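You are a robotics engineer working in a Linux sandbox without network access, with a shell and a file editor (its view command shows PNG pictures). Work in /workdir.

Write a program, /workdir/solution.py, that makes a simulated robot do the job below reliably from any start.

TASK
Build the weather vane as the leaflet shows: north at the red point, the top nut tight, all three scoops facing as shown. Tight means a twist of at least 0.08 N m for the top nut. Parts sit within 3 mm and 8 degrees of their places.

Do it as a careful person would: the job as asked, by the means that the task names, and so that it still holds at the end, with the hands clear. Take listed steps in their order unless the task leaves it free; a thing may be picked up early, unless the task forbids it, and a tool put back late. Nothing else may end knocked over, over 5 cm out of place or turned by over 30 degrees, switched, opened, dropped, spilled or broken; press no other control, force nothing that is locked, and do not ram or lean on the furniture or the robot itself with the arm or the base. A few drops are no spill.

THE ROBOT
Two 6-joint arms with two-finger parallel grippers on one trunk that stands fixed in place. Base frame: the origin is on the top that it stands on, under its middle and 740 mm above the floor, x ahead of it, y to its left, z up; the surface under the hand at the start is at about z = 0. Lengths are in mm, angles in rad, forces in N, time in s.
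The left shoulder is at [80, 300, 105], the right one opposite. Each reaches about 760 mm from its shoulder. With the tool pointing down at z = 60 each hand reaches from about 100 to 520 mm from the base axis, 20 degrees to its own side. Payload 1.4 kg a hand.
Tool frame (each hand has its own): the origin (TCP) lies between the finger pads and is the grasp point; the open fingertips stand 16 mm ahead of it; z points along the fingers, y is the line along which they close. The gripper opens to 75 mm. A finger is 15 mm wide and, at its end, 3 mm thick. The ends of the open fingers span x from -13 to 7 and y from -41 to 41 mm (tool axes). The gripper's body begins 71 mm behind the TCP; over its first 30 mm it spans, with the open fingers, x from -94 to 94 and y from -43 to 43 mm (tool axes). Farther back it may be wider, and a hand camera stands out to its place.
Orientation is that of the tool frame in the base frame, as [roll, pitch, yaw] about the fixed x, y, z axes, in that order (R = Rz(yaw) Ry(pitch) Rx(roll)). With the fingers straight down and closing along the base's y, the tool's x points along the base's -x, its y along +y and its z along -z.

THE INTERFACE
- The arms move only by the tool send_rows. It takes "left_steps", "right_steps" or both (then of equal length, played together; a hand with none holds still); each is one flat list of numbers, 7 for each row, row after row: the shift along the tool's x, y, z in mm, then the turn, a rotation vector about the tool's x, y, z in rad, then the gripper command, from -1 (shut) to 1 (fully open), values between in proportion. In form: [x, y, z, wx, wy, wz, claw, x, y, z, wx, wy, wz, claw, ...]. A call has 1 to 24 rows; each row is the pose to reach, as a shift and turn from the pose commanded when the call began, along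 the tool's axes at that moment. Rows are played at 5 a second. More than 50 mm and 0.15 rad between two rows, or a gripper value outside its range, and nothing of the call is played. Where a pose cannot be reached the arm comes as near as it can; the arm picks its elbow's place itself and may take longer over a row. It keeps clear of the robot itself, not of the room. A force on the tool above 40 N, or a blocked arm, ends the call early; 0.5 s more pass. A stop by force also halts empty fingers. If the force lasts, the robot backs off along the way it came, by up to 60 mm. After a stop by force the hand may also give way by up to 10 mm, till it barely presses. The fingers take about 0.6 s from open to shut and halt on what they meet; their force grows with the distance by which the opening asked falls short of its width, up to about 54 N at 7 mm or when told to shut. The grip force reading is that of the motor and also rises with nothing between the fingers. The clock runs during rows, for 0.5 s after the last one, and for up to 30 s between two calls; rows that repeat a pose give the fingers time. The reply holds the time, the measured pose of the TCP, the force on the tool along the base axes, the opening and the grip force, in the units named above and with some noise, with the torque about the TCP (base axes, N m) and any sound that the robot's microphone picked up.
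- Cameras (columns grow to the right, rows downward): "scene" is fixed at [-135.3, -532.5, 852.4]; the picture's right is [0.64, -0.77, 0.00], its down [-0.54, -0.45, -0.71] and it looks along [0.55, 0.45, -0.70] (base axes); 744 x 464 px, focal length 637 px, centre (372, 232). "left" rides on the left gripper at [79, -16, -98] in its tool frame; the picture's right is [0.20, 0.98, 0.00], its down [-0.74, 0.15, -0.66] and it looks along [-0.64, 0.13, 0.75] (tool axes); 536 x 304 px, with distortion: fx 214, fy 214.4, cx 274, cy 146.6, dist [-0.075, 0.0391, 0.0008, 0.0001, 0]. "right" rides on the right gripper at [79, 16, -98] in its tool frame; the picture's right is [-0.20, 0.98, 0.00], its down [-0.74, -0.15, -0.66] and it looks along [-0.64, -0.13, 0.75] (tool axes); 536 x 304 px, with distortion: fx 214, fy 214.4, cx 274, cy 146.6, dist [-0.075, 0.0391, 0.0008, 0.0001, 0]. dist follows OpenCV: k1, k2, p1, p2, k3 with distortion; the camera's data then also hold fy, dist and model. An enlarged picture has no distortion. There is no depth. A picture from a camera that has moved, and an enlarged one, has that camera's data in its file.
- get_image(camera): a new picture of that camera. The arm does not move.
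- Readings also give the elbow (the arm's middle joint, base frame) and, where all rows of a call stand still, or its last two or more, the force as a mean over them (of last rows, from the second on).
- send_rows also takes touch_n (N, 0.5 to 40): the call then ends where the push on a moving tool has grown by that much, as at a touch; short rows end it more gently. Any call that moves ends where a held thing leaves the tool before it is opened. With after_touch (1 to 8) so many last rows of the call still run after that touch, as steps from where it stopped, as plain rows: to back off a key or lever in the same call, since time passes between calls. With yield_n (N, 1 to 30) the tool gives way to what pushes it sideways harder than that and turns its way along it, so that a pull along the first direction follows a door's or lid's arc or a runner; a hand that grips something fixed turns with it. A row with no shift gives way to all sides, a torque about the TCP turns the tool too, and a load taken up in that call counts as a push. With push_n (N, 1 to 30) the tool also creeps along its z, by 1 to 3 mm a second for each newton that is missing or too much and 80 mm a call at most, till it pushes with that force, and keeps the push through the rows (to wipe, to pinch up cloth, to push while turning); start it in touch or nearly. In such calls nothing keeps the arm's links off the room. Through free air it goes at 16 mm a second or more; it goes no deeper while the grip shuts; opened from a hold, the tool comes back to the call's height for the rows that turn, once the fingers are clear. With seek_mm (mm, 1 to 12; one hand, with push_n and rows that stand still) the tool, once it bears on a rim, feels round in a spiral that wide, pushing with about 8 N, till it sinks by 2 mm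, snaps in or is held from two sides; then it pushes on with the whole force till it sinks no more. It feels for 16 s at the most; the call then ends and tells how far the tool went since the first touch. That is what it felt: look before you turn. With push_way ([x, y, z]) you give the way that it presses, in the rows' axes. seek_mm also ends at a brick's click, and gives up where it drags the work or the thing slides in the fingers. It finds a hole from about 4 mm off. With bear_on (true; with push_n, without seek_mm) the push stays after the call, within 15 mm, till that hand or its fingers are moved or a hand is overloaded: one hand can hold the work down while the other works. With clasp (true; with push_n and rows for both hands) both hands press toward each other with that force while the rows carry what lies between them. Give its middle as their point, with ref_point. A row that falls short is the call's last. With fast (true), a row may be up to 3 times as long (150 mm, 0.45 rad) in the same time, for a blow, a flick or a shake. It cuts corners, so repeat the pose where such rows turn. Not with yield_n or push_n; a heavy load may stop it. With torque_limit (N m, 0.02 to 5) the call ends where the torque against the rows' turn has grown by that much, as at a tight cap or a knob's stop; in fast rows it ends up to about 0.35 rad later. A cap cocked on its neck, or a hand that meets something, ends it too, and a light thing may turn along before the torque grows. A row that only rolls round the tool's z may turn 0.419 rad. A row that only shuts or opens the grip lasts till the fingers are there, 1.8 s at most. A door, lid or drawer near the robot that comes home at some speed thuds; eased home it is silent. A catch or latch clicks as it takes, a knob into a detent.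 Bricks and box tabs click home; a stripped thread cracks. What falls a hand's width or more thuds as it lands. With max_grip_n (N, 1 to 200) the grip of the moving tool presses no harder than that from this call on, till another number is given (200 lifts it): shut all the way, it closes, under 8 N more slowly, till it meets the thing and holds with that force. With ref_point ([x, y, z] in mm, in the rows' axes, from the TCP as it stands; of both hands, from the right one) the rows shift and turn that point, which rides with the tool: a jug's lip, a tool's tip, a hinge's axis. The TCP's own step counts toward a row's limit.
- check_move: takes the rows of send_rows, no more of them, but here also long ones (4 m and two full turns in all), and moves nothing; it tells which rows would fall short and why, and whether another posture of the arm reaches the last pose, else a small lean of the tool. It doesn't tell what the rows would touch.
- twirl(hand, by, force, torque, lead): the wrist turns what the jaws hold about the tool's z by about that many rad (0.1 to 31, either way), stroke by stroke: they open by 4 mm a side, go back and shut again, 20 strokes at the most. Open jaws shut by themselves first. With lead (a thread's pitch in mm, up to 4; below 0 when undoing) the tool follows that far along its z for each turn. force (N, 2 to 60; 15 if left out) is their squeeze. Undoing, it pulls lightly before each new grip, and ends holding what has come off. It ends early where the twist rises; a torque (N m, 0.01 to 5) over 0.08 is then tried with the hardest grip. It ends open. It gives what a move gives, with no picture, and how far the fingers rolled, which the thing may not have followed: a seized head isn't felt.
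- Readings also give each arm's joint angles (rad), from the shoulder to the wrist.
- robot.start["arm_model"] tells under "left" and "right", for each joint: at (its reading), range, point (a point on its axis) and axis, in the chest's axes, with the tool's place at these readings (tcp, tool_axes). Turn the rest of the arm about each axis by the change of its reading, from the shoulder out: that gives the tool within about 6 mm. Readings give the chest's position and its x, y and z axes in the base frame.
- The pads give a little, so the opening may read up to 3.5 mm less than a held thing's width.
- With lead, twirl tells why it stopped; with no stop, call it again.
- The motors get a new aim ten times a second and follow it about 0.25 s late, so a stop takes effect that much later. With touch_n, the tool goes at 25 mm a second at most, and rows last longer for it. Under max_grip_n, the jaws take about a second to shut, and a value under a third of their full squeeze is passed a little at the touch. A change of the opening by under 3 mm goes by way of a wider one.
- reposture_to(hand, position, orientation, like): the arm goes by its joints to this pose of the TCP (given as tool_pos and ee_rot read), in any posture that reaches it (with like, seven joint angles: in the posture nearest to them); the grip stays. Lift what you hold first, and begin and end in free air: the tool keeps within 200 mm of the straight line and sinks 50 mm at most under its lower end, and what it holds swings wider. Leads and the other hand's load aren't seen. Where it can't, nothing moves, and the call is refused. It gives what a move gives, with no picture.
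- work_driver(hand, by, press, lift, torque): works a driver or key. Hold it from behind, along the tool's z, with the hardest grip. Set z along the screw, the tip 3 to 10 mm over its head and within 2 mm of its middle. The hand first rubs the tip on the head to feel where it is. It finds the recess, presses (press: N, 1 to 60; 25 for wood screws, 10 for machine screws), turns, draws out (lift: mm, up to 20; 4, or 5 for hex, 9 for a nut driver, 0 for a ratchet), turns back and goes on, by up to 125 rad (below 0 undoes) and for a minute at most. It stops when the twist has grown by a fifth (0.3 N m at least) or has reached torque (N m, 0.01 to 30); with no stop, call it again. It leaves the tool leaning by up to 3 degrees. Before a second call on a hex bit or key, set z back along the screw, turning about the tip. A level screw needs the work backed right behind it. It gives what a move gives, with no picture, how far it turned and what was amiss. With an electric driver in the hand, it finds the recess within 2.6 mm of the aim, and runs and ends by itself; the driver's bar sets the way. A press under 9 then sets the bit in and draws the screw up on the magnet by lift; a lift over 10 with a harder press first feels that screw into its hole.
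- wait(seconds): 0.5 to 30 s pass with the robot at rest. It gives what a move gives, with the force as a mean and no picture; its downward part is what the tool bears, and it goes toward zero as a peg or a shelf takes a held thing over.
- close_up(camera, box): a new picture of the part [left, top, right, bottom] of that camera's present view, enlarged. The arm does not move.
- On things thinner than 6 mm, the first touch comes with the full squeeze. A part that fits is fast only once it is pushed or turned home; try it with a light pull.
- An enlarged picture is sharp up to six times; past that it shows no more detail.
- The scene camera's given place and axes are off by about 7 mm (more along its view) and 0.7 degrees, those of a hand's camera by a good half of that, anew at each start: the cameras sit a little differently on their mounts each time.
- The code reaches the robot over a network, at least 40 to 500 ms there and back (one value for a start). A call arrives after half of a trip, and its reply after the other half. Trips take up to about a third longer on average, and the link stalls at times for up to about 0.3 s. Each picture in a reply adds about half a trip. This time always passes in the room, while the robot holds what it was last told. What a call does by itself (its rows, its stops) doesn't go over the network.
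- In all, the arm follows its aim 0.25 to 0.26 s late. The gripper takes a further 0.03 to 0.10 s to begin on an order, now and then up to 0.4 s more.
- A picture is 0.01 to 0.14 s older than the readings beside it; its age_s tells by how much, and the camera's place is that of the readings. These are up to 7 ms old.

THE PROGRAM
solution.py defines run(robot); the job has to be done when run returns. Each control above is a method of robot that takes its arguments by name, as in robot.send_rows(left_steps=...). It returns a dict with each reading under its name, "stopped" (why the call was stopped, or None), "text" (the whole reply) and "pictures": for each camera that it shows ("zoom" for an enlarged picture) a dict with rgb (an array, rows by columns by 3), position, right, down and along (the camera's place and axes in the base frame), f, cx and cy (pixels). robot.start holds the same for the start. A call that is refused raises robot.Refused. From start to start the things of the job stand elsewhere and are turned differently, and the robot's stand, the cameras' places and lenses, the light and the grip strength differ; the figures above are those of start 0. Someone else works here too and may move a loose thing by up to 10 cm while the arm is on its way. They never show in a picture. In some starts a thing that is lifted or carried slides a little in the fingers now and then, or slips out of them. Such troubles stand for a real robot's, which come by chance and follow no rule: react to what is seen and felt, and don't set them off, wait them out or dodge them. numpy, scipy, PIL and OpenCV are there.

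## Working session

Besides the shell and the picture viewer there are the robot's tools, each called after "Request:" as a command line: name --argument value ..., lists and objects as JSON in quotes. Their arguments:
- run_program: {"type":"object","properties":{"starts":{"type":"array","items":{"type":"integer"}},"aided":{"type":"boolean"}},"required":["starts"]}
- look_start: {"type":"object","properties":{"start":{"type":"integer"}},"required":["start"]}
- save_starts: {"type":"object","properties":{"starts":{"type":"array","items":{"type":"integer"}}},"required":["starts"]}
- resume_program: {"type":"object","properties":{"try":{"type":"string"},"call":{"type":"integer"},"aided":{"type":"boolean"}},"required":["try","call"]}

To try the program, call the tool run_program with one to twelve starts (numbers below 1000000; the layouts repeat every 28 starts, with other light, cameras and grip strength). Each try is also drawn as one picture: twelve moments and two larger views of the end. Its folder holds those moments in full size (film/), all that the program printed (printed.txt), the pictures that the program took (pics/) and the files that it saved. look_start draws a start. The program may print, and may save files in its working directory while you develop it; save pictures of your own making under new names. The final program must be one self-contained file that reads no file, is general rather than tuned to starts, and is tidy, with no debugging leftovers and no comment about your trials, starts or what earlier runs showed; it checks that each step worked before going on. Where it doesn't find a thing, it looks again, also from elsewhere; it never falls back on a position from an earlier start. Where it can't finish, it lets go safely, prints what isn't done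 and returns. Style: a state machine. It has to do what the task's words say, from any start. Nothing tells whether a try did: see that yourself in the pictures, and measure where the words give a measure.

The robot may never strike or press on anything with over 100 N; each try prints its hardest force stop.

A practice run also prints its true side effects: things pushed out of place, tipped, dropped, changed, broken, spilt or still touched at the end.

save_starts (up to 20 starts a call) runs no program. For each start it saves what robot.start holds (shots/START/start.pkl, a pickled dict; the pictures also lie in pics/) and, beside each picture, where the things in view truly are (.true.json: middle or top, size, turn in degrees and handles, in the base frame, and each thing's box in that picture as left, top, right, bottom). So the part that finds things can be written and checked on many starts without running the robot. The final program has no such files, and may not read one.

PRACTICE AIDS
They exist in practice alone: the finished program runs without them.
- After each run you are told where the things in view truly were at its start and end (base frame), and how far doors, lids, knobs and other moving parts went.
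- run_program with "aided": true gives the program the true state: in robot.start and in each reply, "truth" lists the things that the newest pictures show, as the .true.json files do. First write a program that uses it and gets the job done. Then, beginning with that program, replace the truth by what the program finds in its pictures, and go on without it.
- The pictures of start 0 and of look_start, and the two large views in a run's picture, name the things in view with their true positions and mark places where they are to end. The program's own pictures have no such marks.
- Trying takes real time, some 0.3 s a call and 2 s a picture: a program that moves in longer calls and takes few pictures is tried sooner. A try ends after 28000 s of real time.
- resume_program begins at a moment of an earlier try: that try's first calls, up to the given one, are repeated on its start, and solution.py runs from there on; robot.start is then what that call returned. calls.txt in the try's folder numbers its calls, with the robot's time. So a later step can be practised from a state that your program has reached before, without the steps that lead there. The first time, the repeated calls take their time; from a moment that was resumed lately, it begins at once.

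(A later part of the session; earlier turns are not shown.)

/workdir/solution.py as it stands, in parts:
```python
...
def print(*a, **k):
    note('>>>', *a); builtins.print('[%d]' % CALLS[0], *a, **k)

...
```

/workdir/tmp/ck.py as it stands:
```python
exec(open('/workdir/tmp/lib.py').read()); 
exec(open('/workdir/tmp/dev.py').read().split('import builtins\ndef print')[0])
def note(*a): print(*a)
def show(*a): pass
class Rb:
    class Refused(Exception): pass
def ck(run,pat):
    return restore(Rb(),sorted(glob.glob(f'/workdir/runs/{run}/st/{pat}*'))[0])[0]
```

```bash
cd /workdir; cat src/j_grip.py
```

```text
# ---------------------------------------------------------------- choosing a grip

BACK_OFF = 48.0


@functools.cache
def grip_table(kind):
    """Tool poses in a part's frame that grip it, with the part's width between the pads and a cost."""
    rows = []

    def add(turn, point, width, cost, depths):
        for depth, extra in depths:
            rows.append((pose(point, turn) @ pose((np.interp(depth, (6, 14), (3, 0)), 0, -depth)), width, cost + extra))

    def lean_turn(heading, lean):
        return leaning((0, 0, 0), heading * DEG, lean * DEG)[:3, :3]

    if kind in SIGNS:
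        for heading, lean, (height, cost) in itertools.product((90, 270), range(-90, 91, 10), ((33, 0), (39, 0.7))):
            add(lean_turn(heading, lean), (0, 0, height), 5, cost + abs(lean - 10) / 90, ((6, 0), (11, 0.3)))
        for heading, lean, (height, cost) in itertools.product((0, 180), range(-120, 121, 10), ((31, 1.2), (22, 1.4))):
            add(lean_turn(heading, lean), (0, 0, height), 34, cost + abs(lean) / 200, ((7, 0), (11, 0.2), (13, 0.5)))
            if 70 <= abs(lean) <= 110:
                slant = abs(abs(lean) - 90) / 40
                add(lean_turn(heading, lean), (0, 0, height), 34, cost + slant, ((15.5, 1), (17, 1.3)))
    elif kind == 'scoop':
        for twist, lean, flip in itertools.product(range(-75, 76, 15), range(-180, 180, 15), (0, 180)):
            turn = rot(X * twist * DEG) @ lean_turn(180, lean) @ rot(Z * flip * DEG)
            cost = abs(twist) / 70 + 0.3 * bool(flip) + abs(lean - 55) / 200
            add(turn, (-1.5, 0, 0), 40, cost, ((6, 0), (10, 0.4), (12.5, 1.2)))
        for heading, lean, height in itertools.product(range(0, 360, 90), range(-180, 180, 15), (-27, -31)):
            add(lean_turn(heading, lean), (STEM_BACK, 0, height), 6.4, 1.5, ((10, 0), (13.5, 0.3)))
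    else:
        width, heights, ideal = {'sleeve': (18, ((55, 0), (44, 0.4)), 45),
                                 'arrow': (19, ((33, 0), (27, 0.3)), 35),
                                 'wheel': (24, ((13, 0), (15.5, 0.3), (18, 0.7)), 30),
                                 'nut': (26, ((11, 0), (15, 0.1)), 35)}[kind]
        for heading, lean, (height, cost) in itertools.product(range(0, 360, 15), range(-60, 121, 10), heights):
            add(lean_turn(heading, lean), (0, 0, height), width, cost + abs(lean - ideal) / 80, ((6, 0), (10.5, 0.3)))
        # A part that has fallen over is taken from its underside: the wheel by a spoke, the others by their feet.
        for heading, lean in itertools.product(range(0, 360, 30), range(60, 241, 20)):
            if kind != 'wheel':
                add(lean_turn(heading, lean), (0, 0, 9), width, 1.8, ((7, 0), (12, 0.3)))
            elif heading % 60 == 0:
                spoke = spun(np.array([42.0, 0, 4]), (heading + 180 * (heading % 120 > 0)) * DEG)
                add(lean_turn(heading, lean), spoke, 8, 2.5, ((8, 0),))
    poses, widths, costs = (np.array(column) for column in zip(*rows))
    good = np.ones(len(poses), bool)
    for width in np.unique(widths):
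        for spare, back in ((3, 0), (14, 0), (14, 12), (14, 25)):
            balls, some = hand_balls(0, width + spare), good & (widths == width)
            centres = carried(balls, poses[some] @ pose(-back * Z))
            good[some] = (SHAPES[kind].gap(centres, balls[:, 3] + 1) - balls[:, 3]).min(1) > 0.8
    return poses[good], widths[good], costs[good]


def raised_by(T, heights):
    """Poses (..., 4, 4) moved up by each of the heights, which make a new last axis."""
    return T[..., None, :, :] + np.array([pose(Z * height) - np.eye(4) for height in heights])


def backed_by(T, distances):
    return T[..., None, :, :] @ np.array([pose(-Z * distance) for distance in distances])


def strain(q, grace=0.0):
    """The cost of a row of postures (..., n, 6): none where all joints are well inside their ranges."""
    spare = comfort(q).min(-1)
    return np.where(spare > -grace, 1.5 * np.maximum(1 - spare / 0.22, 0) ** 2 + 0.1 * np.abs(q[..., 0, 4]), np.inf)


def squeeze(gap, least):
    """The cost of passing an obstacle at this distance."""
    return float(1.5 * max(1 - (gap - least) / 8, 0) ** 2) if gap > least else np.inf


class Goal:
    """Poses that will do for a part, their costs, and how far above them its way down begins.

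    turns tell for each pose how far the wheel has to be turned first.
    """

    def __init__(self, poses, rise, costs=0.0, turns=0.0):
        self.poses, self.rise = np.array(poses), rise
        self.costs, self.turns = np.zeros(len(self.poses)) + costs, np.zeros(len(self.poses)) + turns


class Plan:
    """Which arm takes a part by which grip, how much wider it opens, and to which pose of a goal it goes."""

    def __init__(self, arm, start, grip, width, spare, goal, choice, cost):
        self.arm, self.start, self.grip, self.width, self.spare, self.cost = arm, start, grip, width, spare, cost
        self.seat, self.rise, self.turn = goal.poses[choice], goal.rise, goal.turns[choice]


class Planner:
    """Finds grips by which a part can be taken from where it is and be set where it is to go.

    A daring one lets the hand brush what is near and come within the sweep of the arrow,
    and it lets the joints come near their ends.
    """

    def __init__(self, room, thing, daring=False):
        self.room, self.thing = room, thing
        self.least, self.grace = (-1.5, 0.035) if daring else (1.0, 0.0)
        self.grips, self.widths, self.costs = grip_table(thing.kind)
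        self.obstacles = [t for t in room.obstacles(but=[thing]) if not (daring and t.kind == 'sweep')]

    @staticmethod
    def taking(arm, tools):
        return arm.joints(np.concatenate([backed_by(tools, (0, 12, 28, BACK_OFF)), raised_by(tools, (20,))], -3))

    def ways_to_take(self, arm, start):
        """The grips that may serve, by a quick test of the room for the hand; and the costs and postures of all."""
        postures = self.taking(arm, start @ self.grips)
        costs = self.costs + strain(postures, self.grace) + self.thing.shunning(arm, start @ self.grips)
        for width in np.unique(self.widths):
            balls, some = hand_balls(arm.side, width + 8), np.nonzero((self.widths == width) & np.isfinite(costs))[0]
            balls = np.vstack([balls[:-45:3], balls[-45:]])
            if len(some):
                gaps = self.room.gaps(carried(balls, start @ self.grips[some]), balls[:, 3], self.obstacles, 2)
                costs[some[gaps <= self.least]] = np.inf
        return np.nonzero(np.isfinite(costs))[0], costs, postures

    def room_to_take(self, arm, q, width):
        """The cost of the room round the open fingers, and how much wider than the part they open."""
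        best = np.inf, 0
        for spare, extra in ((24, 0), (14, 0.3), (8, 0.9)):
            gap = self.room.clearance(arm, q, hand_balls(arm.side, width + spare), self.obstacles, 10)
            best = min(best, (extra + squeeze(gap.min(), self.least), spare))
            if best[0] <= extra + 0.3:
                break
        return best

    def room_to_set(self, arm, grip, width, goal, choice):
        """The cost of the room round the hand on its way down to a pose of the goal and back."""
        tool, heights = goal.poses[choice] @ grip, np.linspace(0, goal.rise, int(goal.rise / 30) + 2)
        q = arm.joints(np.concatenate([backed_by(tool, (0, 15, 35)), raised_by(tool, heights[1:])]))
        if comfort(q).min() <= -self.grace:
            return np.inf
        move, rotor = self.room.about_mast(goal.turns[choice]), self.room.rotor()
        obstacles = [thing.moved(move) if thing in rotor else thing for thing in self.obstacles]
        gap = self.room.clearance(arm, q, hand_balls(arm.side, width + 9), obstacles, 10).min()
        return squeeze(gap, self.least)

    def reach(self, arm, grips, goal):
        """The cost of the arm's postures at a goal, for each grip and each of its poses."""
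        ends = arm.joints(raised_by(goal.poses[None] @ grips[:, None], (0, goal.rise)))
        return goal.costs + strain(ends, self.grace) + 0.15 * np.nan_to_num(np.abs(ends[..., 0, 5]))

    def plan(self, start, goal, effort=500):
        """The cheapest plan from a start pose to a goal, or None."""
        pairs, postures = [], {}
        for arm in self.room.arms:
            some, costs, postures[arm.side] = self.ways_to_take(arm, start)
            total = costs[some, None] + self.reach(arm, self.grips[some], goal)
            pairs += [(total[i, k], arm.side, some[i], k) for i, k in zip(*np.nonzero(np.isfinite(total)))]
        best, taken, checks = None, {}, 0
        for cost, side, i, k in sorted(pairs):
            if checks > effort or (best and best.cost <= cost + 0.1):
                break
            arm = self.room.arms[side < 0]
            if (side, i) not in taken:
                taken[side, i], checks = self.room_to_take(arm, postures[side][i], self.widths[i]), checks + 1
            cost += taken[side, i][0]
            if cost < (best.cost - 0.1 if best else np.inf):
                cost, checks = cost + self.room_to_set(arm, self.grips[i], self.widths[i], goal, k), checks + 1
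                if cost < (best.cost if best else np.inf):
                    best = Plan(arm, start, self.grips[i], self.widths[i], taken[side, i][1], goal, k, cost)
        return best

    def plan_held(self, arm, goal):
        """The cheapest plan for the part as it now lies in the hand, or None; it may come a little closer."""
        lenient = copy.copy(self)
        lenient.least, lenient.grace = self.least - 1.2, 0.045
        grip, width, best = inv(arm.grip), arm.reading('grip_width') + 1.5, None
        costs = lenient.reach(arm, grip[None], goal)[0]
        for k in np.argsort(costs)[:60]:
            if costs[k] >= (best.cost - 0.1 if best else np.inf):
                break
            cost = costs[k] + lenient.room_to_set(arm, grip, width, goal, k)
            if cost < (best.cost if best else np.inf):
                best = Plan(arm, self.thing.pose, grip, width, 9, goal, k, cost)
        return best


class Handover:
    """Plans by which a part passes from the hand of the giver to the other one, and on to its goal."""

    SPARE = 16

    def __init__(self, planner, giver, goal):
        self.planner, self.room, self.goal = planner, planner.room, goal
        self.giver, self.taker = giver, planner.room.other(giver)
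        self.totals = planner.costs[:, None] + planner.reach(self.taker, planner.grips, goal)

    def apart(self, grip, width, some):
        """How far the taker, coming in for some of its grips, keeps from the giver as that lets go and draws back."""
        held, left = (hand_balls(self.giver.side, width + spare) for spare in (0, 9))
        giving = Cloud(np.vstack([placed(held, grip)] + [placed(left, T) for T in backed_by(grip, (0, 15, 35))]))
        gaps, widths = np.full(len(some), 10.0), self.planner.widths[some]
        for width, (spare, back) in itertools.product(np.unique(widths), ((0, 0), (self.SPARE, 0), (self.SPARE, 25))):
            balls, alike = hand_balls(self.taker.side, width + spare), (widths == width) & (gaps > 0)
            centres = carried(balls, self.planner.grips[some[alike]] @ pose(-back * Z))
            gaps[alike] = np.minimum(gaps[alike], (giving.gap(centres, balls[:, 3] + 10) - balls[:, 3]).min(1))
        return gaps

    def meeting(self, grips, widths, count=5000):
        """A pose of the part, low over a free spot, at which both hands can hold it by their grips; or None."""
        room, arms = self.room, (self.giver, self.taker)
        poses = np.tile(np.eye(4), (count, 1, 1))
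        poses[:, :3, :3] = Rotation.from_quat(room.random.normal(size=(count, 4))).as_matrix()
        poses[:, :3, 3] = room.random.uniform((190, -260, 90), (430, 260, 330), (count, 3))
        q = [arm.joints(backed_by(poses @ grip, (0, BACK_OFF))) for arm, grip in zip(arms, grips)]
        over_vane = np.linalg.norm(poses[:, :2, 3] - room.base.pose[:2, 3], axis=1) < 130
        costs = strain(q[0]) + strain(q[1]) + poses[:, 2, 3] / 300 + over_vane
        loads = [hand_balls(arm.side, width + self.SPARE) for arm, width in zip(arms, widths)]
        obstacles = self.planner.obstacles + [Thing('sweep', ROTOR_SWEEP, room.base.pose)]

        def roomy(i, own, other):
            links = room.bulk(arms[other].body(q[other][i], np.zeros((0, 4))))
            return room.clearance(arms[own], q[own][i], loads[own], obstacles + [links]).min() > 18

        easiest = [i for i in np.argsort(costs)[:80] if np.isfinite(costs[i])]
        return next((poses[i] for i in easiest if roomy(i, 0, 1) and roomy(i, 1, 0)), None)

    def plan(self, grip, width):
        """The taker's plan, which starts at the meeting of the hands, if the giver has this grip; or None."""
        planner, costs = self.planner, self.totals.min(1)
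        some = np.argsort(costs)[:min(np.isfinite(costs).sum(), 300)]
        extras = {i: squeeze(gap, 0.5) for i, gap in zip(some, self.apart(grip, width, some)) if gap > 0.5}
        meetings = 0
        for i in sorted(extras, key=lambda i: costs[i] + extras[i])[:40]:
            taking = planner.grips[i], planner.widths[i]
            cost, k = min((self.totals[i, k] + planner.room_to_set(self.taker, *taking, self.goal, k), k)
                          for k in np.argsort(self.totals[i])[:4] if np.isfinite(self.totals[i, k]))
            if np.isfinite(cost) and meetings < 5:
                meetings, meeting = meetings + 1, self.meeting((grip, taking[0]), (width, taking[1]))
                if meeting is not None:
                    return Plan(self.taker, meeting, *taking, self.SPARE, self.goal, k, cost + extras[i])
        return None


def plan_handover(planner, start, goal):
    """A plan that picks a part up so that the other hand can take it over, or None."""
    plans = []
    for arm in planner.room.arms:
        some, costs, postures = planner.ways_to_take(arm, start)
        some = sorted(some, key=costs.item)[:80]
        ways = [(i, *planner.room_to_take(arm, postures[i], planner.widths[i])) for i in some]
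        ways = sorted((costs[i] + cost, i, spare) for i, cost, spare in ways if np.isfinite(cost))
        handover = Handover(planner, arm, goal) if ways else None
        for cost, i, spare in ways[:4] + ways[4:40:4]:
            grip, width = planner.grips[i], planner.widths[i]
            onward = handover.plan(grip, width)
            if onward:
                ending = Goal([onward.seat], onward.rise, turns=onward.turn)
                plans.append(Plan(arm, start, grip, width, spare, ending, 0, cost + onward.cost))
                break
    return min(plans, key=lambda plan: plan.cost, default=None)
```

```bash
cd /workdir; sed -i '1i\\' src/d_fit.py src/e_kin.py; python3 tmp/final.py | grep -v "unused local"; grep -n -B3 -- '^# ------' tmp/final_out.py | grep -v -E '^[0-9]+-$' | head -50; head -30 tmp/t_sf.py; head -30 tmp/t_id.py; diff <(cat tmp/src_028/d_fit.py tmp/src_028/k_work.py) <(cat src/d_fit.py src/k_work.py) | head -150
```

```text
2963 lines; longest 120
undefined []
unused globals ['run']
unused attrs []
18-DEG = np.pi / 180
21:# ---------------------------------------------------------------- poses
--
100-    return np.diag(1 / np.r_[np.ones(3) * shift, np.ones(3) * turn] ** 2)
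103:# ---------------------------------------------------------------- shapes
--
258-CONTRASTS = np.array(list(CONTRAST.values()), np.float32)
261:# ---------------------------------------------------------------- the kit
--
345:# ---------------------------------------------------------------- pictures and fitting
--
604-    return sorted(found, key=lambda f: -f.score)[:keep]
607:# ---------------------------------------------------------------- the arms' build
--
740-    return balls[:, :3] @ poses[:, :3, :3].transpose(0, 2, 1) + poses[:, None, :3, 3]
743:# ---------------------------------------------------------------- moving an arm
--
961-        return view
964:# ---------------------------------------------------------------- the room and ways through it
--
1301-        return point + ways * distance[:, None], bearing, elevation, distance
1304:# ---------------------------------------------------------------- finding the base and calibrating on it
--
1445-                thing.pose = place @ inv(base) @ thing.pose
1448:# ---------------------------------------------------------------- finding the loose parts
--
1735-    return True
1738:# ---------------------------------------------------------------- choosing a grip
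--
1997-    return min(plans, key=lambda plan: plan.cost, default=None)
2000:# ---------------------------------------------------------------- where the parts go
--
2093-    return None
2096:# ---------------------------------------------------------------- close looks
--
2298-    return None
2301:# ---------------------------------------------------------------- handling the parts
--
2526-    arm.follow(q[:max(np.argmin(np.r_[free, False]), 1)], 10, 1)
2529:# ---------------------------------------------------------------- the nut
--
2612-        raise Setback('the nut does not come tight')
2615:# ---------------------------------------------------------------- turning the wheel
--
2654-    raise Setback('no hand can turn the wheel')
2657:# ---------------------------------------------------------------- the job
exec(open('/workdir/tmp/ck.py').read())
D=pickle.load(open('tmp/held.pkl','rb')); kinds=sys.argv[1].split(','); part,parts=map(int,sys.argv[2].split('/'))
class R: screen=staticmethod(lambda v,b=():v)
class A: empty=False
CW=float(sys.argv[3]); 
for kind in kinds:
    E=[]; E0=[]; t=time.time(); out=[]
    for d in [d for d in D if d['kind']==kind and d['truth'] is not None][part::parts]:
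        vs=[dbg(d['run'],i) for i in d['ids']]; a=A(); a.grip=d['grip']; a.tool=vs[0][2]@inv(a.grip); a.held=Thing(d['kind'],SHAPES[d['kind']])
        ok=fit_held(R,a,[v[0] for v in vs]); T=a.held.pose
        e,e0=[(apply(P,SHAPES[kind].middle)-d['truth'])@d['seat'][:3,:3] for P in (T,d['T'])]
        if abs(e0).max()<10: E.append(e); E0.append(e0)
        if max(np.abs(e).max(),np.abs(e0).max())>2.5 or not ok: out.append('%s/%d %s>%s%s'%(d['run'][-3:],d['ids'][0],e0.round().astype(int),e.round().astype(int),'' if ok else 'NO'))
    print(kind,len(E),np.sqrt(np.mean(np.square(E0),0)),'->',np.sqrt(np.mean(np.square(E),0)),'%.0fs'%(time.time()-t),*out,flush=True)
exec(open('/workdir/tmp/ck.py').read())
import os
n=0; ims=[]
for run in sorted(os.path.basename(d) for p in sys.argv[1:] for d in glob.glob(f'/workdir/runs/{p}_start*') if os.path.isdir(d)):
    L=open(f'/workdir/runs/{run}/log.txt').read()
    for blk in L.split('== STATE ')[1:]:
        for m in re.finditer(r'^(\d+) lead scoop (\S+)',blk,re.M):
            i=int(m.group(1)); v,items,before=dbg(run,i); T=items[0][1]; c=T[:3,0]@unit(v.eye-T[:3,3])
            if float(m.group(2))<0.3 or (abs(c)<0.8 and i%3): continue
            room=ck(run,blk.split()[0]).room; place=before[:3,3]
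            for t in room.things:
                if t.kind=='scoop' and t.pose is not None and norm(t.centre-place)<30: t.pose=None
            mask_known(room,v,[t for t in room.obstacles() if t in room.things])
            f=identify(room,v,'scoop',place,26); n+=1; d=difference(f.pose,T)
            if norm(d[3:])>20*DEG or norm(d[:3])>6:
                print(run[-3:],i,'%.2f>%.2f'%(float(m.group(2)),f.score),'cos %.2f>%.2f'%(c,f.pose[:3,0]@unit(v.eye-f.pose[:3,3])),round(norm(d[3:])/DEG),flush=True)
                ims+=[crop(v,[(SHAPES['scoop'],P)],1,220,220) for P in (T,f.pose)]
print(n)
if ims: mosaic(ims,8,'/workdir/tmp/id_%s.png'%sys.argv[1])
1a2
> 
147c148,149
<         self.offsets = best - reach + np.clip(0.5 * (left - right) / np.minimum(left - 2 * middle + right, -1e-6), -1, 1)
---
>         bend = np.minimum(left - 2 * middle + right, -1e-6)
>         self.offsets = best - reach + np.clip(0.5 * (left - right) / bend, -1, 1)
280c282,283
<         return Goal([base @ upright(STACK[kind] * Z, yaw * DEG) for yaw in range(0, 360, 10)], MAST_TOP - STACK[kind] + 12)
---
>         seats = [base @ upright(STACK[kind] * Z, yaw * DEG) for yaw in range(0, 360, 10)]
>         return Goal(seats, MAST_TOP - STACK[kind] + 12)
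286c289,290
<     return Goal(poses, WHEEL_SOCKET_TOP - WHEEL_SOCKET_FLOOR + 14, (turns != 0) * (turning or 0) + 0.15 * np.abs(turns), turns)
---
>     costs = (turns != 0) * (turning or 0) + 0.15 * np.abs(turns)
>     return Goal(poses, WHEEL_SOCKET_TOP - WHEEL_SOCKET_FLOOR + 14, costs, turns)
316c320,321
<             ways = [(laid(shape, turn, spots[i]), costs[i] + rest[4]) for rest in STEADY[thing.kind] for turn in turns_of(rest)]
---
>             ways = [(laid(shape, turn, spots[i]), costs[i] + rest[4])
>                     for rest in STEADY[thing.kind] for turn in turns_of(rest)]
328c333
<     spots = thinned(np.array([np.r_[apply(T, shape.middle)[:2], c[:, 2].min()] for T, c in zip(places.poses, corners)]), 20)
---
>     spots = np.array([np.r_[apply(T, shape.middle)[:2], c[:, 2].min()] for T, c in zip(places.poses, corners)])
331c336
<     return Goal([laid(shape, turn, spot) for spot in spots for turn in turns], places.rise)
---
>     return Goal([laid(shape, turn, spot) for spot in thinned(spots, 20) for turn in turns], places.rise)
344c349,350
<             high = (tools[:, 2, :3] @ BODY_BALLS[:, :3].T - BODY_BALLS[:, 3]).min(1) + tools[:, 2, 3] > room.floor(T[:3, 3]) + 3
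---
>             lowest = (tools[:, 2, :3] @ BODY_BALLS[:, :3].T - BODY_BALLS[:, 3]).min(1) + tools[:, 2, 3]
>             high = lowest > room.floor(T[:3, 3]) + 3
407,408c413,414
<         return np.mean([(colour_share(view, thing.kind, T) if thing.kind in SIGNS else 0) - overflow(view, thing.kind, T)
<                         for view in views])
---
>         inside = np.mean([colour_share(view, thing.kind, T) for view in views]) if thing.kind in SIGNS else 0
>         return inside - np.mean([overflow(view, thing.kind, T) for view in views])
410,411c416,417
<     def better(found, rival, margin):
<         return rival if rival.score + colour(rival.pose) > found.score + colour(found.pose) + margin else found
---
>     def refine(starts, info, origin, tries):
>         return best_fit(thing.shape, starts, views, info, origin, tries, good + 0.08, (3, 2, 1.2, 0.8), colour)
415c421
<         found = best_fit(thing.shape, starts, views, prior(2, 3 * DEG), None, 16, good + 0.08, (3, 2, 1.2, 0.8), colour)
---
>         found = refine(starts, prior(2, 3 * DEG), None, 16)
419,422c425,428
<         starts = [tool @ pose((x, 0, z + 6), rot(Y * pitch * DEG)) @ pose(-6 * Z) @ inv(tool) @ T for x, z, pitch in slips]
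<         rough = sorted((fit(thing.shape, start, views, wide, (4, 2), 70, T) for start in starts), key=lambda f: -f.score)
<         slid = best_fit(thing.shape, [f.pose for f in rough[:4]], views, wide, T, 10, good + 0.08, (3, 2, 1.2, 0.8), colour)
<         return better(found, slid, 0.05)
---
>         slips = [pose((x, 0, z + 6), rot(Y * pitch * DEG)) @ pose(-6 * Z) for x, z, pitch in slips]
>         rough = [fit(thing.shape, tool @ slip @ inv(tool) @ T, views, wide, (4, 2), 70, T) for slip in slips]
>         slid = refine([f.pose for f in sorted(rough, key=lambda f: -f.score)[:4]], wide, T, 10)
>         return slid if slid.score + colour(slid.pose) > found.score + colour(found.pose) + 0.05 else found
436c442,443
<     if found.score < 0.22 or max(colour_share(view, thing.kind, found.pose) for view in views) < 0.4 or stem_lacks(found.pose):
---
>     coloured = max(colour_share(view, thing.kind, found.pose) for view in views) >= 0.4
>     if found.score < 0.22 or not coloured or stem_lacks(found.pose):
450c457,458
<     fits = [fit(wheel.shape, start, views, prior, (3, 2, 1.2), anchor=pose(wheel.pose[:3, 3], start[:3, :3])) for start in starts]
---
>     fits = [fit(wheel.shape, start, views, prior, (3, 2, 1.2), anchor=pose(wheel.pose[:3, 3], start[:3, :3]))
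>             for start in starts]
494c502,503
<     if norm(difference(arm.grip, grip)[3:]) > 22 * DEG and arm.held.kind not in STACK or arm.grip[:3, 2] @ grip[:3, 2] < 0.9:
---
>     turned = arm.held.kind not in STACK and norm(difference(arm.grip, grip)[3:]) > 22 * DEG
>     if turned or arm.grip[:3, 2] @ grip[:3, 2] < 0.9:
499c508
<     """Whether the foot of the held part has gone down in its socket rather than beside it; the wheel may have swung aside."""
---
>     """Whether the foot of the held part is down in its socket and not beside it; the wheel may have swung aside."""
542c551,552
<         flipped = best_fit(thing.shape, [shifted(seat @ SCOOP_FLIP, h * Z) for h in (0, 6)], [view], prior, tries=4, good=0.6)
---
>         starts = [shifted(seat @ SCOOP_FLIP, h * Z) for h in (0, 6)]
>         flipped = best_fit(thing.shape, starts, [view], prior, tries=4, good=0.6)
```

```bash
cd /workdir; cp solution.py tmp/solution_dev028.py; python3 tmp/final.py solution.py | grep -v "unused local"; cp solution.py tmp/solution_final1.py; cp -r src tmp/src_029; python3 -c "
import time; t=time.time(); import solution; print('import', time.time()-t)"; rm -rf __pycache__; timeout 200 python3 tmp/t_sf.py scoop,north 0/25 1
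```

```text
2963 lines; longest 120
undefined []
unused globals ['run']
unused attrs []
import 0.6836390495300293
scoop 10 [1.64 0.76 0.89] -> [1.63 0.78 0.89] 20s 140/211 [ 3  2 -1]>[ 3  2 -1] 159/197 [ 3  0 -2]>[ 3  0 -2]
north 4 [0.32 0.36 0.4 ] -> [0.32 0.36 0.4 ] 7s
```

Request:
run_program --starts '[212,213,214,215,216,217,218,219,220,221,222,223]' --aided false

```text
start 212: the program ran to its end; ended at 1190 s after 568 calls; force stops 0; side effects: none; picture: runs/029_start212/film.png
truly, at the start (base frame, mm): north sign middle [415.0, 250.0, 38.0], turned -90.0 degrees; east sign middle [415.0, 390.0, 38.0], turned -90.0 degrees; south sign middle [415.0, 180.0, 38.0], turned -90.0 degrees; west sign middle [415.0, 320.0, 38.0], turned -90.0 degrees; mast sleeve middle [246.0, 329.0, 44.0], turned 165.0 degrees; wind arrow middle [317.0, 302.0, 34.0], turned -84.0 degrees; three-armed wheel middle [276.0, -361.0, 21.0], turned 46.0 degrees; wind scoop middle [447.0, -165.0, 19.0], turned 146.0 degrees; wind scoop middle [445.0, -291.0, 20.0], turned -147.0 degrees; wind scoop middle [591.0, -482.0, 10.0], turned 29.0 degrees; top nut middle [382.0, -30.0, 22.0], turned 131.0 degrees; weather vane leaflet middle [605.0, 228.0, 133.0], turned -90.0 degrees; grey play board middle [310.0, 0.0, 16.0], turned -90.0 degrees; compass base middle [270.0, 0.0, 90.0], turned -90.0 degrees
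truly, at the end (base frame, mm): north sign middle [332.0, 0.0, 51.0], turned -89.0 degrees; east sign middle [270.0, -62.0, 51.0], turned -180.0 degrees; south sign middle [208.0, 0.0, 51.0], turned -89.0 degrees; west sign middle [270.0, 62.0, 51.0], turned -180.0 degrees; mast sleeve middle [270.0, -1.0, 60.0], turned 131.0 degrees; wind arrow middle [270.0, -2.0, 115.0], turned -85.0 degrees; three-armed wheel middle [257.0, 9.0, 148.0], turned 145.0 degrees; wind scoop middle [217.0, 40.0, 171.0], turned 145.0 degrees; wind scoop middle [260.0, -66.0, 171.0], turned -95.0 degrees; wind scoop middle [331.0, 25.0, 171.0], turned 25.0 degrees; top nut middle [270.0, 0.0, 170.0], turned 143.0 degrees; weather vane leaflet middle [605.0, 228.0, 133.0], turned -90.0 degrees
The weather vane is built.

start 213: the program ran to its end; ended at 1600 s after 679 calls; force stops 0; side effects: none; picture: runs/029_start213/film.png
truly, at the start (base frame, mm): north sign middle [415.0, 400.0, 38.0], turned -90.0 degrees; east sign middle [415.0, 540.0, 38.0], turned -90.0 degrees; south sign middle [415.0, 330.0, 38.0], turned -90.0 degrees; west sign middle [415.0, 470.0, 38.0], turned -90.0 degrees; mast sleeve middle [250.0, -15.0, 44.0], turned 32.0 degrees; wind arrow middle [147.0, 364.0, 34.0], turned -94.0 degrees; three-armed wheel middle [245.0, -214.0, 21.0], turned -29.0 degrees; wind scoop middle [472.0, 27.0, 19.0], turned -151.0 degrees; wind scoop middle [468.0, -44.0, 19.0], turned -65.0 degrees; wind scoop middle [457.0, -160.0, 19.0], turned 144.0 degrees; top nut middle [163.0, 19.0, 22.0], turned -43.0 degrees; tennis ball middle [293.0, 668.0, 33.0], turned 100.0 degrees; compass base middle [270.0, 150.0, 90.0], turned -90.0 degrees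; grey play board middle [310.0, 150.0, 16.0], turned -90.0 degrees; weather vane leaflet middle [601.0, 349.0, 133.0], turned -90.0 degrees
truly, at the end (base frame, mm): north sign middle [332.0, 150.0, 51.0], turned 89.0 degrees; east sign middle [270.0, 88.0, 51.0], turned 179.0 degrees; south sign middle [208.0, 150.0, 51.0], turned 88.0 degrees; west sign middle [270.0, 212.0, 51.0], turned 180.0 degrees; mast sleeve middle [270.0, 150.0, 60.0], turned 50.0 degrees; wind arrow middle [269.0, 149.0, 115.0], turned -100.0 degrees; three-armed wheel middle [284.0, 153.0, 148.0], turned 10.0 degrees; wind scoop middle [335.0, 159.0, 171.0], turned 9.0 degrees; wind scoop middle [244.0, 89.0, 171.0], turned -111.0 degrees; wind scoop middle [229.0, 202.0, 171.0], turned 130.0 degrees; top nut middle [270.0, 150.0, 170.0], turned -4.0 degrees; tennis ball middle [293.0, 668.0, 33.0], turned 100.0 degrees; weather vane leaflet middle [601.0, 349.0, 133.0], turned -90.0 degrees; compass base middle [270.0, 150.0, 90.0], turned -90.0 degrees; grey play board middle [310.0, 150.0, 16.0], turned -90.0 degrees
Setback: the south does not go in.
Setback: the scoop does not go in.
Setback: the scoop does not go in.
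Setback: the scoop does not go in.
The weather vane is built.

start 214: the program ran to its end; ended at 1288 s after 641 calls; force stops 0; side effects: none; picture: runs/029_start214/film.png
truly, at the start (base frame, mm): north sign middle [465.0, 400.0, 38.0], turned -90.0 degrees; east sign middle [465.0, 540.0, 38.0], turned -90.0 degrees; south sign middle [465.0, 330.0, 38.0], turned -90.0 degrees; west sign middle [465.0, 470.0, 38.0], turned -90.0 degrees; mast sleeve middle [523.0, 384.0, 44.0], turned -124.0 degrees; wind arrow middle [355.0, 517.0, 34.0], turned -118.0 degrees; three-armed wheel middle [265.0, -207.0, 21.0], turned -134.0 degrees; wind scoop middle [538.0, -36.0, 17.0], turned -134.0 degrees; wind scoop middle [411.0, -112.0, 19.0], turned -35.0 degrees; wind scoop middle [412.0, -299.0, 17.0], turned 170.0 degrees; top nut middle [303.0, -43.0, 22.0], turned 175.0 degrees; tennis ball middle [339.0, 668.0, 33.0], turned 98.0 degrees; compass base middle [320.0, 150.0, 90.0], turned -90.0 degrees; grey play board middle [360.0, 150.0, 16.0], turned -90.0 degrees
truly, at the end (base frame, mm): north sign middle [382.0, 150.0, 51.0], turned 91.0 degrees; east sign middle [320.0, 88.0, 51.0], turned -180.0 degrees; south sign middle [257.0, 149.0, 51.0], turned 90.0 degrees; west sign middle [319.0, 212.0, 51.0], turned 180.0 degrees; mast sleeve middle [320.0, 150.0, 60.0], turned -155.0 degrees; wind arrow middle [318.0, 150.0, 115.0], turned 176.0 degrees; three-armed wheel middle [311.0, 137.0, 148.0], turned -120.0 degrees; wind scoop middle [385.0, 147.0, 171.0], turned 0.0 degrees; wind scoop middle [283.0, 94.0, 171.0], turned -120.0 degrees; wind scoop middle [289.0, 208.0, 171.0], turned 120.0 degrees; top nut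 middle [319.0, 150.0, 170.0], turned -156.0 degrees; tennis ball middle [339.0, 668.0, 33.0], turned 98.0 degrees; compass base middle [319.0, 150.0, 90.0], turned -90.0 degrees; weather vane leaflet middle [655.0, 409.0, 133.0], turned -92.0 degrees; grey play board middle [360.0, 150.0, 16.0], turned -90.0 degrees
Setback: the south does not go in.
Setback: the south does not go in.
Setback: the south does not go in.
Setback: the right arm was held up (stopped in row 24 (right hand): the held thing left the tool; the commanded pose is now the measured one).
The weather vane is built.

start 215: the program ran to its end; ended at 1215 s after 577 calls; force stops 0; side effects: none; picture: runs/029_start215/film.png
truly, at the start (base frame, mm): north sign middle [465.0, 300.0, 38.0], turned -90.0 degrees; east sign middle [465.0, 440.0, 38.0], turned -90.0 degrees; south sign middle [465.0, 230.0, 38.0], turned -90.0 degrees; west sign middle [465.0, 370.0, 38.0], turned -90.0 degrees; mast sleeve middle [175.0, 160.0, 33.0], turned -95.0 degrees; wind arrow middle [232.0, 252.0, 34.0], turned -21.0 degrees; three-armed wheel middle [283.0, -303.0, 21.0], turned -57.0 degrees; wind scoop middle [375.0, -117.0, 19.0], turned 23.0 degrees; wind scoop middle [511.0, -234.0, 19.0], turned -131.0 degrees; wind scoop middle [451.0, -381.0, 19.0], turned 104.0 degrees; top nut middle [240.0, -133.0, 22.0], turned -48.0 degrees; weather vane leaflet middle [666.0, 243.0, 133.0], turned -90.0 degrees; grey play board middle [360.0, 50.0, 16.0], turned -90.0 degrees; compass base middle [320.0, 50.0, 90.0], turned -90.0 degrees; tennis ball middle [368.0, 566.0, 33.0], turned 97.0 degrees
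truly, at the end (base frame, mm): north sign middle [382.0, 50.0, 51.0], turned 90.0 degrees; east sign middle [320.0, -12.0, 51.0], turned 180.0 degrees; south sign middle [258.0, 51.0, 51.0], turned -89.0 degrees; west sign middle [320.0, 112.0, 51.0], turned 180.0 degrees; mast sleeve middle [320.0, 50.0, 60.0], turned -129.0 degrees; wind arrow middle [320.0, 49.0, 115.0], turned -102.0 degrees; three-armed wheel middle [307.0, 44.0, 148.0], turned -155.0 degrees; wind scoop middle [329.0, 116.0, 171.0], turned 85.0 degrees; wind scoop middle [259.0, 26.0, 171.0], turned -155.0 degrees; wind scoop middle [373.0, 11.0, 171.0], turned -35.0 degrees; top nut middle [320.0, 50.0, 170.0], turned -29.0 degrees; tennis ball middle [368.0, 566.0, 33.0], turned 97.0 degrees; weather vane leaflet middle [666.0, 243.0, 133.0], turned -90.0 degrees
Setback: the scoop does not go in.
The weather vane is built.

start 216: the program ran to its end; ended at 1181 s after 582 calls; force stops 0; side effects: none; picture: runs/029_start216/film.png
truly, at the start (base frame, mm): north sign middle [465.0, 300.0, 38.0], turned -90.0 degrees; east sign middle [465.0, 440.0, 38.0], turned -90.0 degrees; south sign middle [465.0, 230.0, 38.0], turned -90.0 degrees; west sign middle [465.0, 370.0, 38.0], turned -90.0 degrees; mast sleeve middle [460.0, -42.0, 44.0], turned -126.0 degrees; wind arrow middle [273.0, 359.0, 34.0], turned -105.0 degrees; three-armed wheel middle [317.0, -344.0, 21.0], turned 179.0 degrees; wind scoop middle [413.0, -88.0, 19.0], turned 48.0 degrees; wind scoop middle [348.0, -157.0, 19.0], turned 49.0 degrees; wind scoop middle [514.0, -240.0, 19.0], turned -46.0 degrees; top nut middle [169.0, -103.0, 11.0], turned -60.0 degrees; weather vane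 leaflet middle [658.0, 269.0, 133.0], turned -92.0 degrees; grey play board middle [360.0, 50.0, 16.0], turned -90.0 degrees; compass base middle [320.0, 50.0, 90.0], turned -90.0 degrees; tennis ball middle [348.0, 554.0, 33.0], turned 97.0 degrees
truly, at the end (base frame, mm): north sign middle [382.0, 50.0, 51.0], turned 91.0 degrees; east sign middle [320.0, -12.0, 51.0], turned 180.0 degrees; south sign middle [258.0, 50.0, 51.0], turned -90.0 degrees; west sign middle [320.0, 112.0, 51.0], turned 179.0 degrees; mast sleeve middle [320.0, 49.0, 60.0], turned -94.0 degrees; wind arrow middle [319.0, 50.0, 115.0], turned 141.0 degrees; three-armed wheel middle [334.0, 55.0, 148.0], turned 22.0 degrees; wind scoop middle [271.0, 93.0, 171.0], turned 142.0 degrees; wind scoop middle [308.0, -16.0, 171.0], turned -97.0 degrees; wind scoop middle [383.0, 71.0, 171.0], turned 22.0 degrees; top nut middle [320.0, 50.0, 170.0], turned -12.0 degrees; tennis ball middle [348.0, 554.0, 33.0], turned 97.0 degrees; weather vane leaflet middle [658.0, 269.0, 133.0], turned -92.0 degrees
Setback: the nut does not go in.
Setback: the scoop does not go in.
The weather vane is built.

start 217: the program ran to its end; ended at 1283 s after 603 calls; force stops 0; side effects: none; picture: runs/029_start217/film.png
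truly, at the start (base frame, mm): north sign middle [415.0, 250.0, 38.0], turned -90.0 degrees; east sign middle [415.0, 390.0, 38.0], turned -90.0 degrees; south sign middle [415.0, 180.0, 38.0], turned -90.0 degrees; west sign middle [415.0, 320.0, 38.0], turned -90.0 degrees; mast sleeve middle [303.0, 404.0, 44.0], turned -114.0 degrees; wind arrow middle [237.0, 268.0, 34.0], turned -144.0 degrees; three-armed wheel middle [253.0, -299.0, 21.0], turned 25.0 degrees; wind scoop middle [407.0, -33.0, 19.0], turned -46.0 degrees; wind scoop middle [386.0, -241.0, 19.0], turned -7.0 degrees; wind scoop middle [481.0, -266.0, 17.0], turned -96.0 degrees; top nut middle [225.0, -115.0, 22.0], turned -177.0 degrees; weather vane leaflet middle [601.0, 197.0, 133.0], turned -91.0 degrees; tennis ball middle [301.0, 525.0, 33.0], turned 101.0 degrees; grey play board middle [310.0, 0.0, 16.0], turned -90.0 degrees; compass base middle [270.0, 0.0, 90.0], turned -90.0 degrees
truly, at the end (base frame, mm): north sign middle [332.0, -2.0, 51.0], turned -90.0 degrees; east sign middle [269.0, -63.0, 51.0], turned 178.0 degrees; south sign middle [208.0, 0.0, 51.0], turned -90.0 degrees; west sign middle [271.0, 61.0, 51.0], turned 178.0 degrees; mast sleeve middle [270.0, -1.0, 60.0], turned -168.0 degrees; wind arrow middle [269.0, -1.0, 115.0], turned -160.0 degrees; three-armed wheel middle [284.0, -8.0, 148.0], turned -29.0 degrees; wind scoop middle [213.0, -33.0, 171.0], turned -148.0 degrees; top nut middle [270.0, -1.0, 170.0], turned 158.0 degrees; tennis ball middle [301.0, 525.0, 33.0], turned 101.0 degrees; weather vane leaflet middle [601.0, 197.0, 133.0], turned -91.0 degrees
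Setback: the south does not go in.
Setback: the south does not go in.
Setback: the scoop does not go in.
The weather vane is built.

start 218: the program ran to its end; ended at 1232 s after 577 calls; force stops 0; side effects: none; picture: runs/029_start218/film.png
truly, at the start (base frame, mm): north sign middle [465.0, 300.0, 38.0], turned -90.0 degrees; east sign middle [465.0, 440.0, 38.0], turned -90.0 degrees; south sign middle [465.0, 230.0, 38.0], turned -90.0 degrees; west sign middle [465.0, 370.0, 38.0], turned -90.0 degrees; mast sleeve middle [412.0, 192.0, 44.0], turned -178.0 degrees; wind arrow middle [252.0, 304.0, 34.0], turned 136.0 degrees; three-armed wheel middle [266.0, -298.0, 21.0], turned 139.0 degrees; wind scoop middle [490.0, -175.0, 24.0], turned 37.0 degrees; wind scoop middle [545.0, -284.0, 11.0], turned 59.0 degrees; wind scoop middle [453.0, -359.0, 19.0], turned 20.0 degrees; top nut middle [400.0, -127.0, 22.0], turned -59.0 degrees; weather vane leaflet middle [665.0, 226.0, 133.0], turned -89.0 degrees; grey play board middle [360.0, 50.0, 16.0], turned -90.0 degrees; compass base middle [320.0, 50.0, 90.0], turned -90.0 degrees; tennis ball middle [350.0, 563.0, 33.0], turned 83.0 degrees
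truly, at the end (base frame, mm): north sign middle [382.0, 50.0, 51.0], turned 90.0 degrees; east sign middle [320.0, -12.0, 51.0], turned -180.0 degrees; south sign middle [258.0, 50.0, 51.0], turned -89.0 degrees; west sign middle [320.0, 112.0, 51.0], turned -179.0 degrees; mast sleeve middle [320.0, 50.0, 60.0], turned 144.0 degrees; wind arrow middle [319.0, 50.0, 115.0], turned 144.0 degrees; three-armed wheel middle [332.0, 59.0, 148.0], turned 39.0 degrees; wind scoop middle [374.0, 89.0, 171.0], turned 39.0 degrees; wind scoop middle [260.0, 76.0, 171.0], turned 160.0 degrees; wind scoop middle [328.0, -16.0, 171.0], turned -80.0 degrees; top nut middle [320.0, 50.0, 170.0], turned -23.0 degrees; tennis ball middle [350.0, 563.0, 33.0], turned 83.0 degrees; weather vane leaflet middle [665.0, 226.0, 133.0], turned -89.0 degrees
Setback: the scoop does not go in.
The weather vane is built.

start 219: the program ran to its end; ended at 1436 s after 630 calls; force stops 0; side effects: none; picture: runs/029_start219/film.png
truly, at the start (base frame, mm): north sign middle [465.0, 200.0, 38.0], turned -90.0 degrees; east sign middle [465.0, 340.0, 38.0], turned -90.0 degrees; south sign middle [465.0, 130.0, 38.0], turned -90.0 degrees; west sign middle [465.0, 270.0, 38.0], turned -90.0 degrees; mast sleeve middle [238.0, 252.0, 44.0], turned -46.0 degrees; wind arrow middle [489.0, 10.0, 34.0], turned 119.0 degrees; three-armed wheel middle [380.0, -313.0, 21.0], turned -80.0 degrees; wind scoop middle [509.0, -211.0, 19.0], turned -64.0 degrees; wind scoop middle [498.0, -299.0, 19.0], turned 167.0 degrees; wind scoop middle [536.0, -456.0, 17.0], turned -78.0 degrees; top nut middle [455.0, -105.0, 22.0], turned -99.0 degrees; tennis ball middle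 [343.0, 478.0, 33.0], turned 89.0 degrees; grey play board middle [360.0, -50.0, 16.0], turned -90.0 degrees; compass base middle [320.0, -50.0, 90.0], turned -90.0 degrees; weather vane leaflet middle [663.0, 140.0, 133.0], turned -89.0 degrees
truly, at the end (base frame, mm): north sign middle [381.0, -51.0, 51.0], turned -90.0 degrees; east sign middle [319.0, -112.0, 51.0], turned -180.0 degrees; south sign middle [258.0, -50.0, 51.0], turned -90.0 degrees; west sign middle [320.0, 12.0, 51.0], turned 0.0 degrees; mast sleeve middle [319.0, -51.0, 60.0], turned -78.0 degrees; wind arrow middle [319.0, -50.0, 115.0], turned 102.0 degrees; three-armed wheel middle [321.0, -36.0, 148.0], turned 86.0 degrees; wind scoop middle [373.0, -90.0, 171.0], turned -34.0 degrees; wind scoop middle [259.0, -77.0, 171.0], turned -154.0 degrees; wind scoop middle [328.0, 15.0, 171.0], turned 86.0 degrees; top nut middle [320.0, -50.0, 170.0], turned -121.0 degrees; tennis ball middle [343.0, 478.0, 33.0], turned 89.0 degrees
Setback: the south does not go in.
Setback: the south does not go in.
Setback: the south does not go in.
Setback: no grip is found for the east.
Setback: the scoop had to be laid down again.
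Setback: the scoop does not go in.
The weather vane is built.

start 220: the program ran to its end; ended at 1183 s after 582 calls; force stops 0; side effects: none; picture: runs/029_start220/film.png
truly, at the start (base frame, mm): north sign middle [465.0, 250.0, 38.0], turned -90.0 degrees; east sign middle [465.0, 390.0, 38.0], turned -90.0 degrees; south sign middle [465.0, 180.0, 38.0], turned -90.0 degrees; west sign middle [465.0, 320.0, 38.0], turned -90.0 degrees; mast sleeve middle [198.0, -34.0, 44.0], turned -11.0 degrees; wind arrow middle [397.0, 299.0, 34.0], turned 74.0 degrees; three-armed wheel middle [501.0, -467.0, 18.0], turned -134.0 degrees; wind scoop middle [442.0, -81.0, 19.0], turned 42.0 degrees; wind scoop middle [491.0, -282.0, 24.0], turned 61.0 degrees; wind scoop middle [501.0, -339.0, 19.0], turned -170.0 degrees; top nut middle [321.0, -251.0, 22.0], turned -32.0 degrees; tennis ball middle [336.0, 527.0, 33.0], turned 95.0 degrees; weather vane leaflet middle [660.0, 200.0, 133.0], turned -90.0 degrees; grey play board middle [360.0, 0.0, 16.0], turned -90.0 degrees; compass base middle [320.0, 0.0, 90.0], turned -90.0 degrees
truly, at the end (base frame, mm): north sign middle [382.0, 0.0, 51.0], turned -90.0 degrees; east sign middle [320.0, -62.0, 51.0], turned 180.0 degrees; south sign middle [258.0, 0.0, 51.0], turned -91.0 degrees; west sign middle [320.0, 62.0, 51.0], turned 180.0 degrees; mast sleeve middle [320.0, 0.0, 60.0], turned -5.0 degrees; wind arrow middle [321.0, 0.0, 115.0], turned -19.0 degrees; three-armed wheel middle [308.0, 9.0, 148.0], turned 141.0 degrees; wind scoop middle [271.0, 44.0, 171.0], turned 141.0 degrees; wind scoop middle [307.0, -65.0, 171.0], turned -99.0 degrees; wind scoop middle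 [383.0, 21.0, 171.0], turned 21.0 degrees; top nut middle [320.0, 0.0, 170.0], turned 9.0 degrees; tennis ball middle [336.0, 527.0, 33.0], turned 95.0 degrees
Setback: the scoop lies otherwise in the hand than was thought.
The weather vane is built.

start 221: the program ran to its end; ended at 1152 s after 565 calls; force stops 0; side effects: none; picture: runs/029_start221/film.png
truly, at the start (base frame, mm): north sign middle [465.0, 350.0, 38.0], turned -90.0 degrees; east sign middle [465.0, 490.0, 38.0], turned -90.0 degrees; south sign middle [465.0, 280.0, 38.0], turned -90.0 degrees; west sign middle [465.0, 420.0, 38.0], turned -90.0 degrees; mast sleeve middle [393.0, 551.0, 44.0], turned 82.0 degrees; wind arrow middle [165.0, 109.0, 23.0], turned 52.0 degrees; three-armed wheel middle [284.0, -251.0, 21.0], turned -164.0 degrees; wind scoop middle [343.0, -58.0, 19.0], turned -46.0 degrees; wind scoop middle [430.0, -120.0, 19.0], turned -168.0 degrees; wind scoop middle [437.0, -321.0, 19.0], turned -104.0 degrees; top nut middle [235.0, -26.0, 22.0], turned 144.0 degrees; tennis ball middle [360.0, 624.0, 33.0], turned 87.0 degrees; grey play board middle [360.0, 100.0, 16.0], turned -90.0 degrees; compass base middle [320.0, 100.0, 90.0], turned -90.0 degrees
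truly, at the end (base frame, mm): north sign middle [382.0, 100.0, 51.0], turned 91.0 degrees; east sign middle [319.0, 38.0, 51.0], turned -180.0 degrees; south sign middle [258.0, 100.0, 51.0], turned -90.0 degrees; west sign middle [320.0, 162.0, 51.0], turned -179.0 degrees; mast sleeve middle [320.0, 100.0, 60.0], turned -50.0 degrees; wind arrow middle [320.0, 101.0, 115.0], turned 29.0 degrees; three-armed wheel middle [325.0, 85.0, 148.0], turned -70.0 degrees; wind scoop middle [366.0, 148.0, 171.0], turned 50.0 degrees; wind scoop middle [256.0, 114.0, 171.0], turned 170.0 degrees; wind scoop middle [340.0, 37.0, 171.0], turned -70.0 degrees; top nut middle [320.0, 100.0, 170.0], turned 147.0 degrees; tennis ball middle [360.0, 624.0, 33.0], turned 87.0 degrees; weather vane leaflet middle [664.0, 312.0, 133.0], turned -91.0 degrees; compass base middle [320.0, 100.0, 90.0], turned -90.0 degrees; grey play board middle [360.0, 100.0, 16.0], turned -90.0 degrees
The weather vane is built.

start 222: the program ran to its end; ended at 1155 s after 541 calls; force stops 0; side effects: none; picture: runs/029_start222/film.png
truly, at the start (base frame, mm): north sign middle [465.0, 250.0, 38.0], turned -90.0 degrees; east sign middle [465.0, 390.0, 38.0], turned -90.0 degrees; south sign middle [465.0, 180.0, 38.0], turned -90.0 degrees; west sign middle [465.0, 320.0, 38.0], turned -90.0 degrees; mast sleeve middle [257.0, 233.0, 44.0], turned 28.0 degrees; wind arrow middle [415.0, 372.0, 34.0], turned -100.0 degrees; three-armed wheel middle [335.0, -305.0, 21.0], turned -90.0 degrees; wind scoop middle [518.0, -226.0, 19.0], turned 101.0 degrees; wind scoop middle [462.0, -280.0, 44.0], turned -90.0 degrees; wind scoop middle [437.0, -411.0, 19.0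], turned 6.0 degrees; top nut middle [322.0, -204.0, 22.0], turned -77.0 degrees; tennis ball middle [348.0, 525.0, 33.0], turned 90.0 degrees; weather vane leaflet middle [663.0, 170.0, 133.0], turned -90.0 degrees; grey play board middle [360.0, 0.0, 16.0], turned -90.0 degrees; compass base middle [320.0, 0.0, 90.0], turned -90.0 degrees
truly, at the end (base frame, mm): north sign middle [382.0, 0.0, 51.0], turned -90.0 degrees; east sign middle [319.0, -61.0, 51.0], turned 180.0 degrees; south sign middle [258.0, 1.0, 51.0], turned -90.0 degrees; west sign middle [320.0, 63.0, 51.0], turned 180.0 degrees; mast sleeve middle [319.0, 0.0, 60.0], turned 0.0 degrees; wind arrow middle [318.0, 1.0, 115.0], turned 158.0 degrees; three-armed wheel middle [322.0, -14.0, 148.0], turned -81.0 degrees; tennis ball middle [348.0, 525.0, 33.0], turned 90.0 degrees
The weather vane is built.

start 223: the program ran to its end; ended at 1526 s after 698 calls; force stops 0; side effects: none; picture: runs/029_start223/film.png
truly, at the start (base frame, mm): north sign middle [465.0, 300.0, 38.0], turned -90.0 degrees; east sign middle [465.0, 440.0, 38.0], turned -90.0 degrees; south sign middle [465.0, 230.0, 38.0], turned -90.0 degrees; west sign middle [465.0, 370.0, 38.0], turned -90.0 degrees; mast sleeve middle [193.0, 112.0, 44.0], turned -178.0 degrees; wind arrow middle [300.0, 357.0, 34.0], turned 105.0 degrees; three-armed wheel middle [212.0, -244.0, 21.0], turned 165.0 degrees; wind scoop middle [557.0, -127.0, 8.0], turned -139.0 degrees; wind scoop middle [497.0, -222.0, 19.0], turned 36.0 degrees; wind scoop middle [559.0, -285.0, 29.0], turned -174.0 degrees; top nut middle [239.0, -73.0, 22.0], turned -47.0 degrees; weather vane leaflet middle [653.0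, 258.0, 133.0], turned -88.0 degrees; grey play board middle [360.0, 50.0, 16.0], turned -90.0 degrees; compass base middle [320.0, 50.0, 90.0], turned -90.0 degrees; tennis ball middle [369.0, 560.0, 33.0], turned 84.0 degrees
truly, at the end (base frame, mm): north sign middle [382.0, 50.0, 51.0], turned 90.0 degrees; east sign middle [320.0, -12.0, 51.0], turned -180.0 degrees; south sign middle [258.0, 51.0, 51.0], turned -89.0 degrees; west sign middle [320.0, 112.0, 51.0], turned 180.0 degrees; mast sleeve middle [320.0, 50.0, 60.0], turned 156.0 degrees; wind arrow middle [321.0, 50.0, 115.0], turned -18.0 degrees; three-armed wheel middle [335.0, 46.0, 148.0], turned -17.0 degrees; wind scoop middle [270.0, 7.0, 171.0], turned -135.0 degrees; wind scoop middle [383.0, 29.0, 171.0], turned -16.0 degrees; wind scoop middle [309.0, 116.0, 171.0], turned 103.0 degrees; top nut middle [320.0, 50.0, 170.0], turned -45.0 degrees; tennis ball middle [369.0, 560.0, 33.0], turned 84.0 degrees; weather vane leaflet middle [653.0, 258.0, 133.0], turned -88.0 degrees
Setback: the left arm cannot reach that far.
Setback: the left arm cannot reach that far.
Setback: the wheel had to be laid down again.
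Setback: the wheel had to be laid down again.
Setback: the wheel had to be laid down again.
Setback: the scoop does not go in.
Setback: the scoop does not go in.
The weather vane is built.
```

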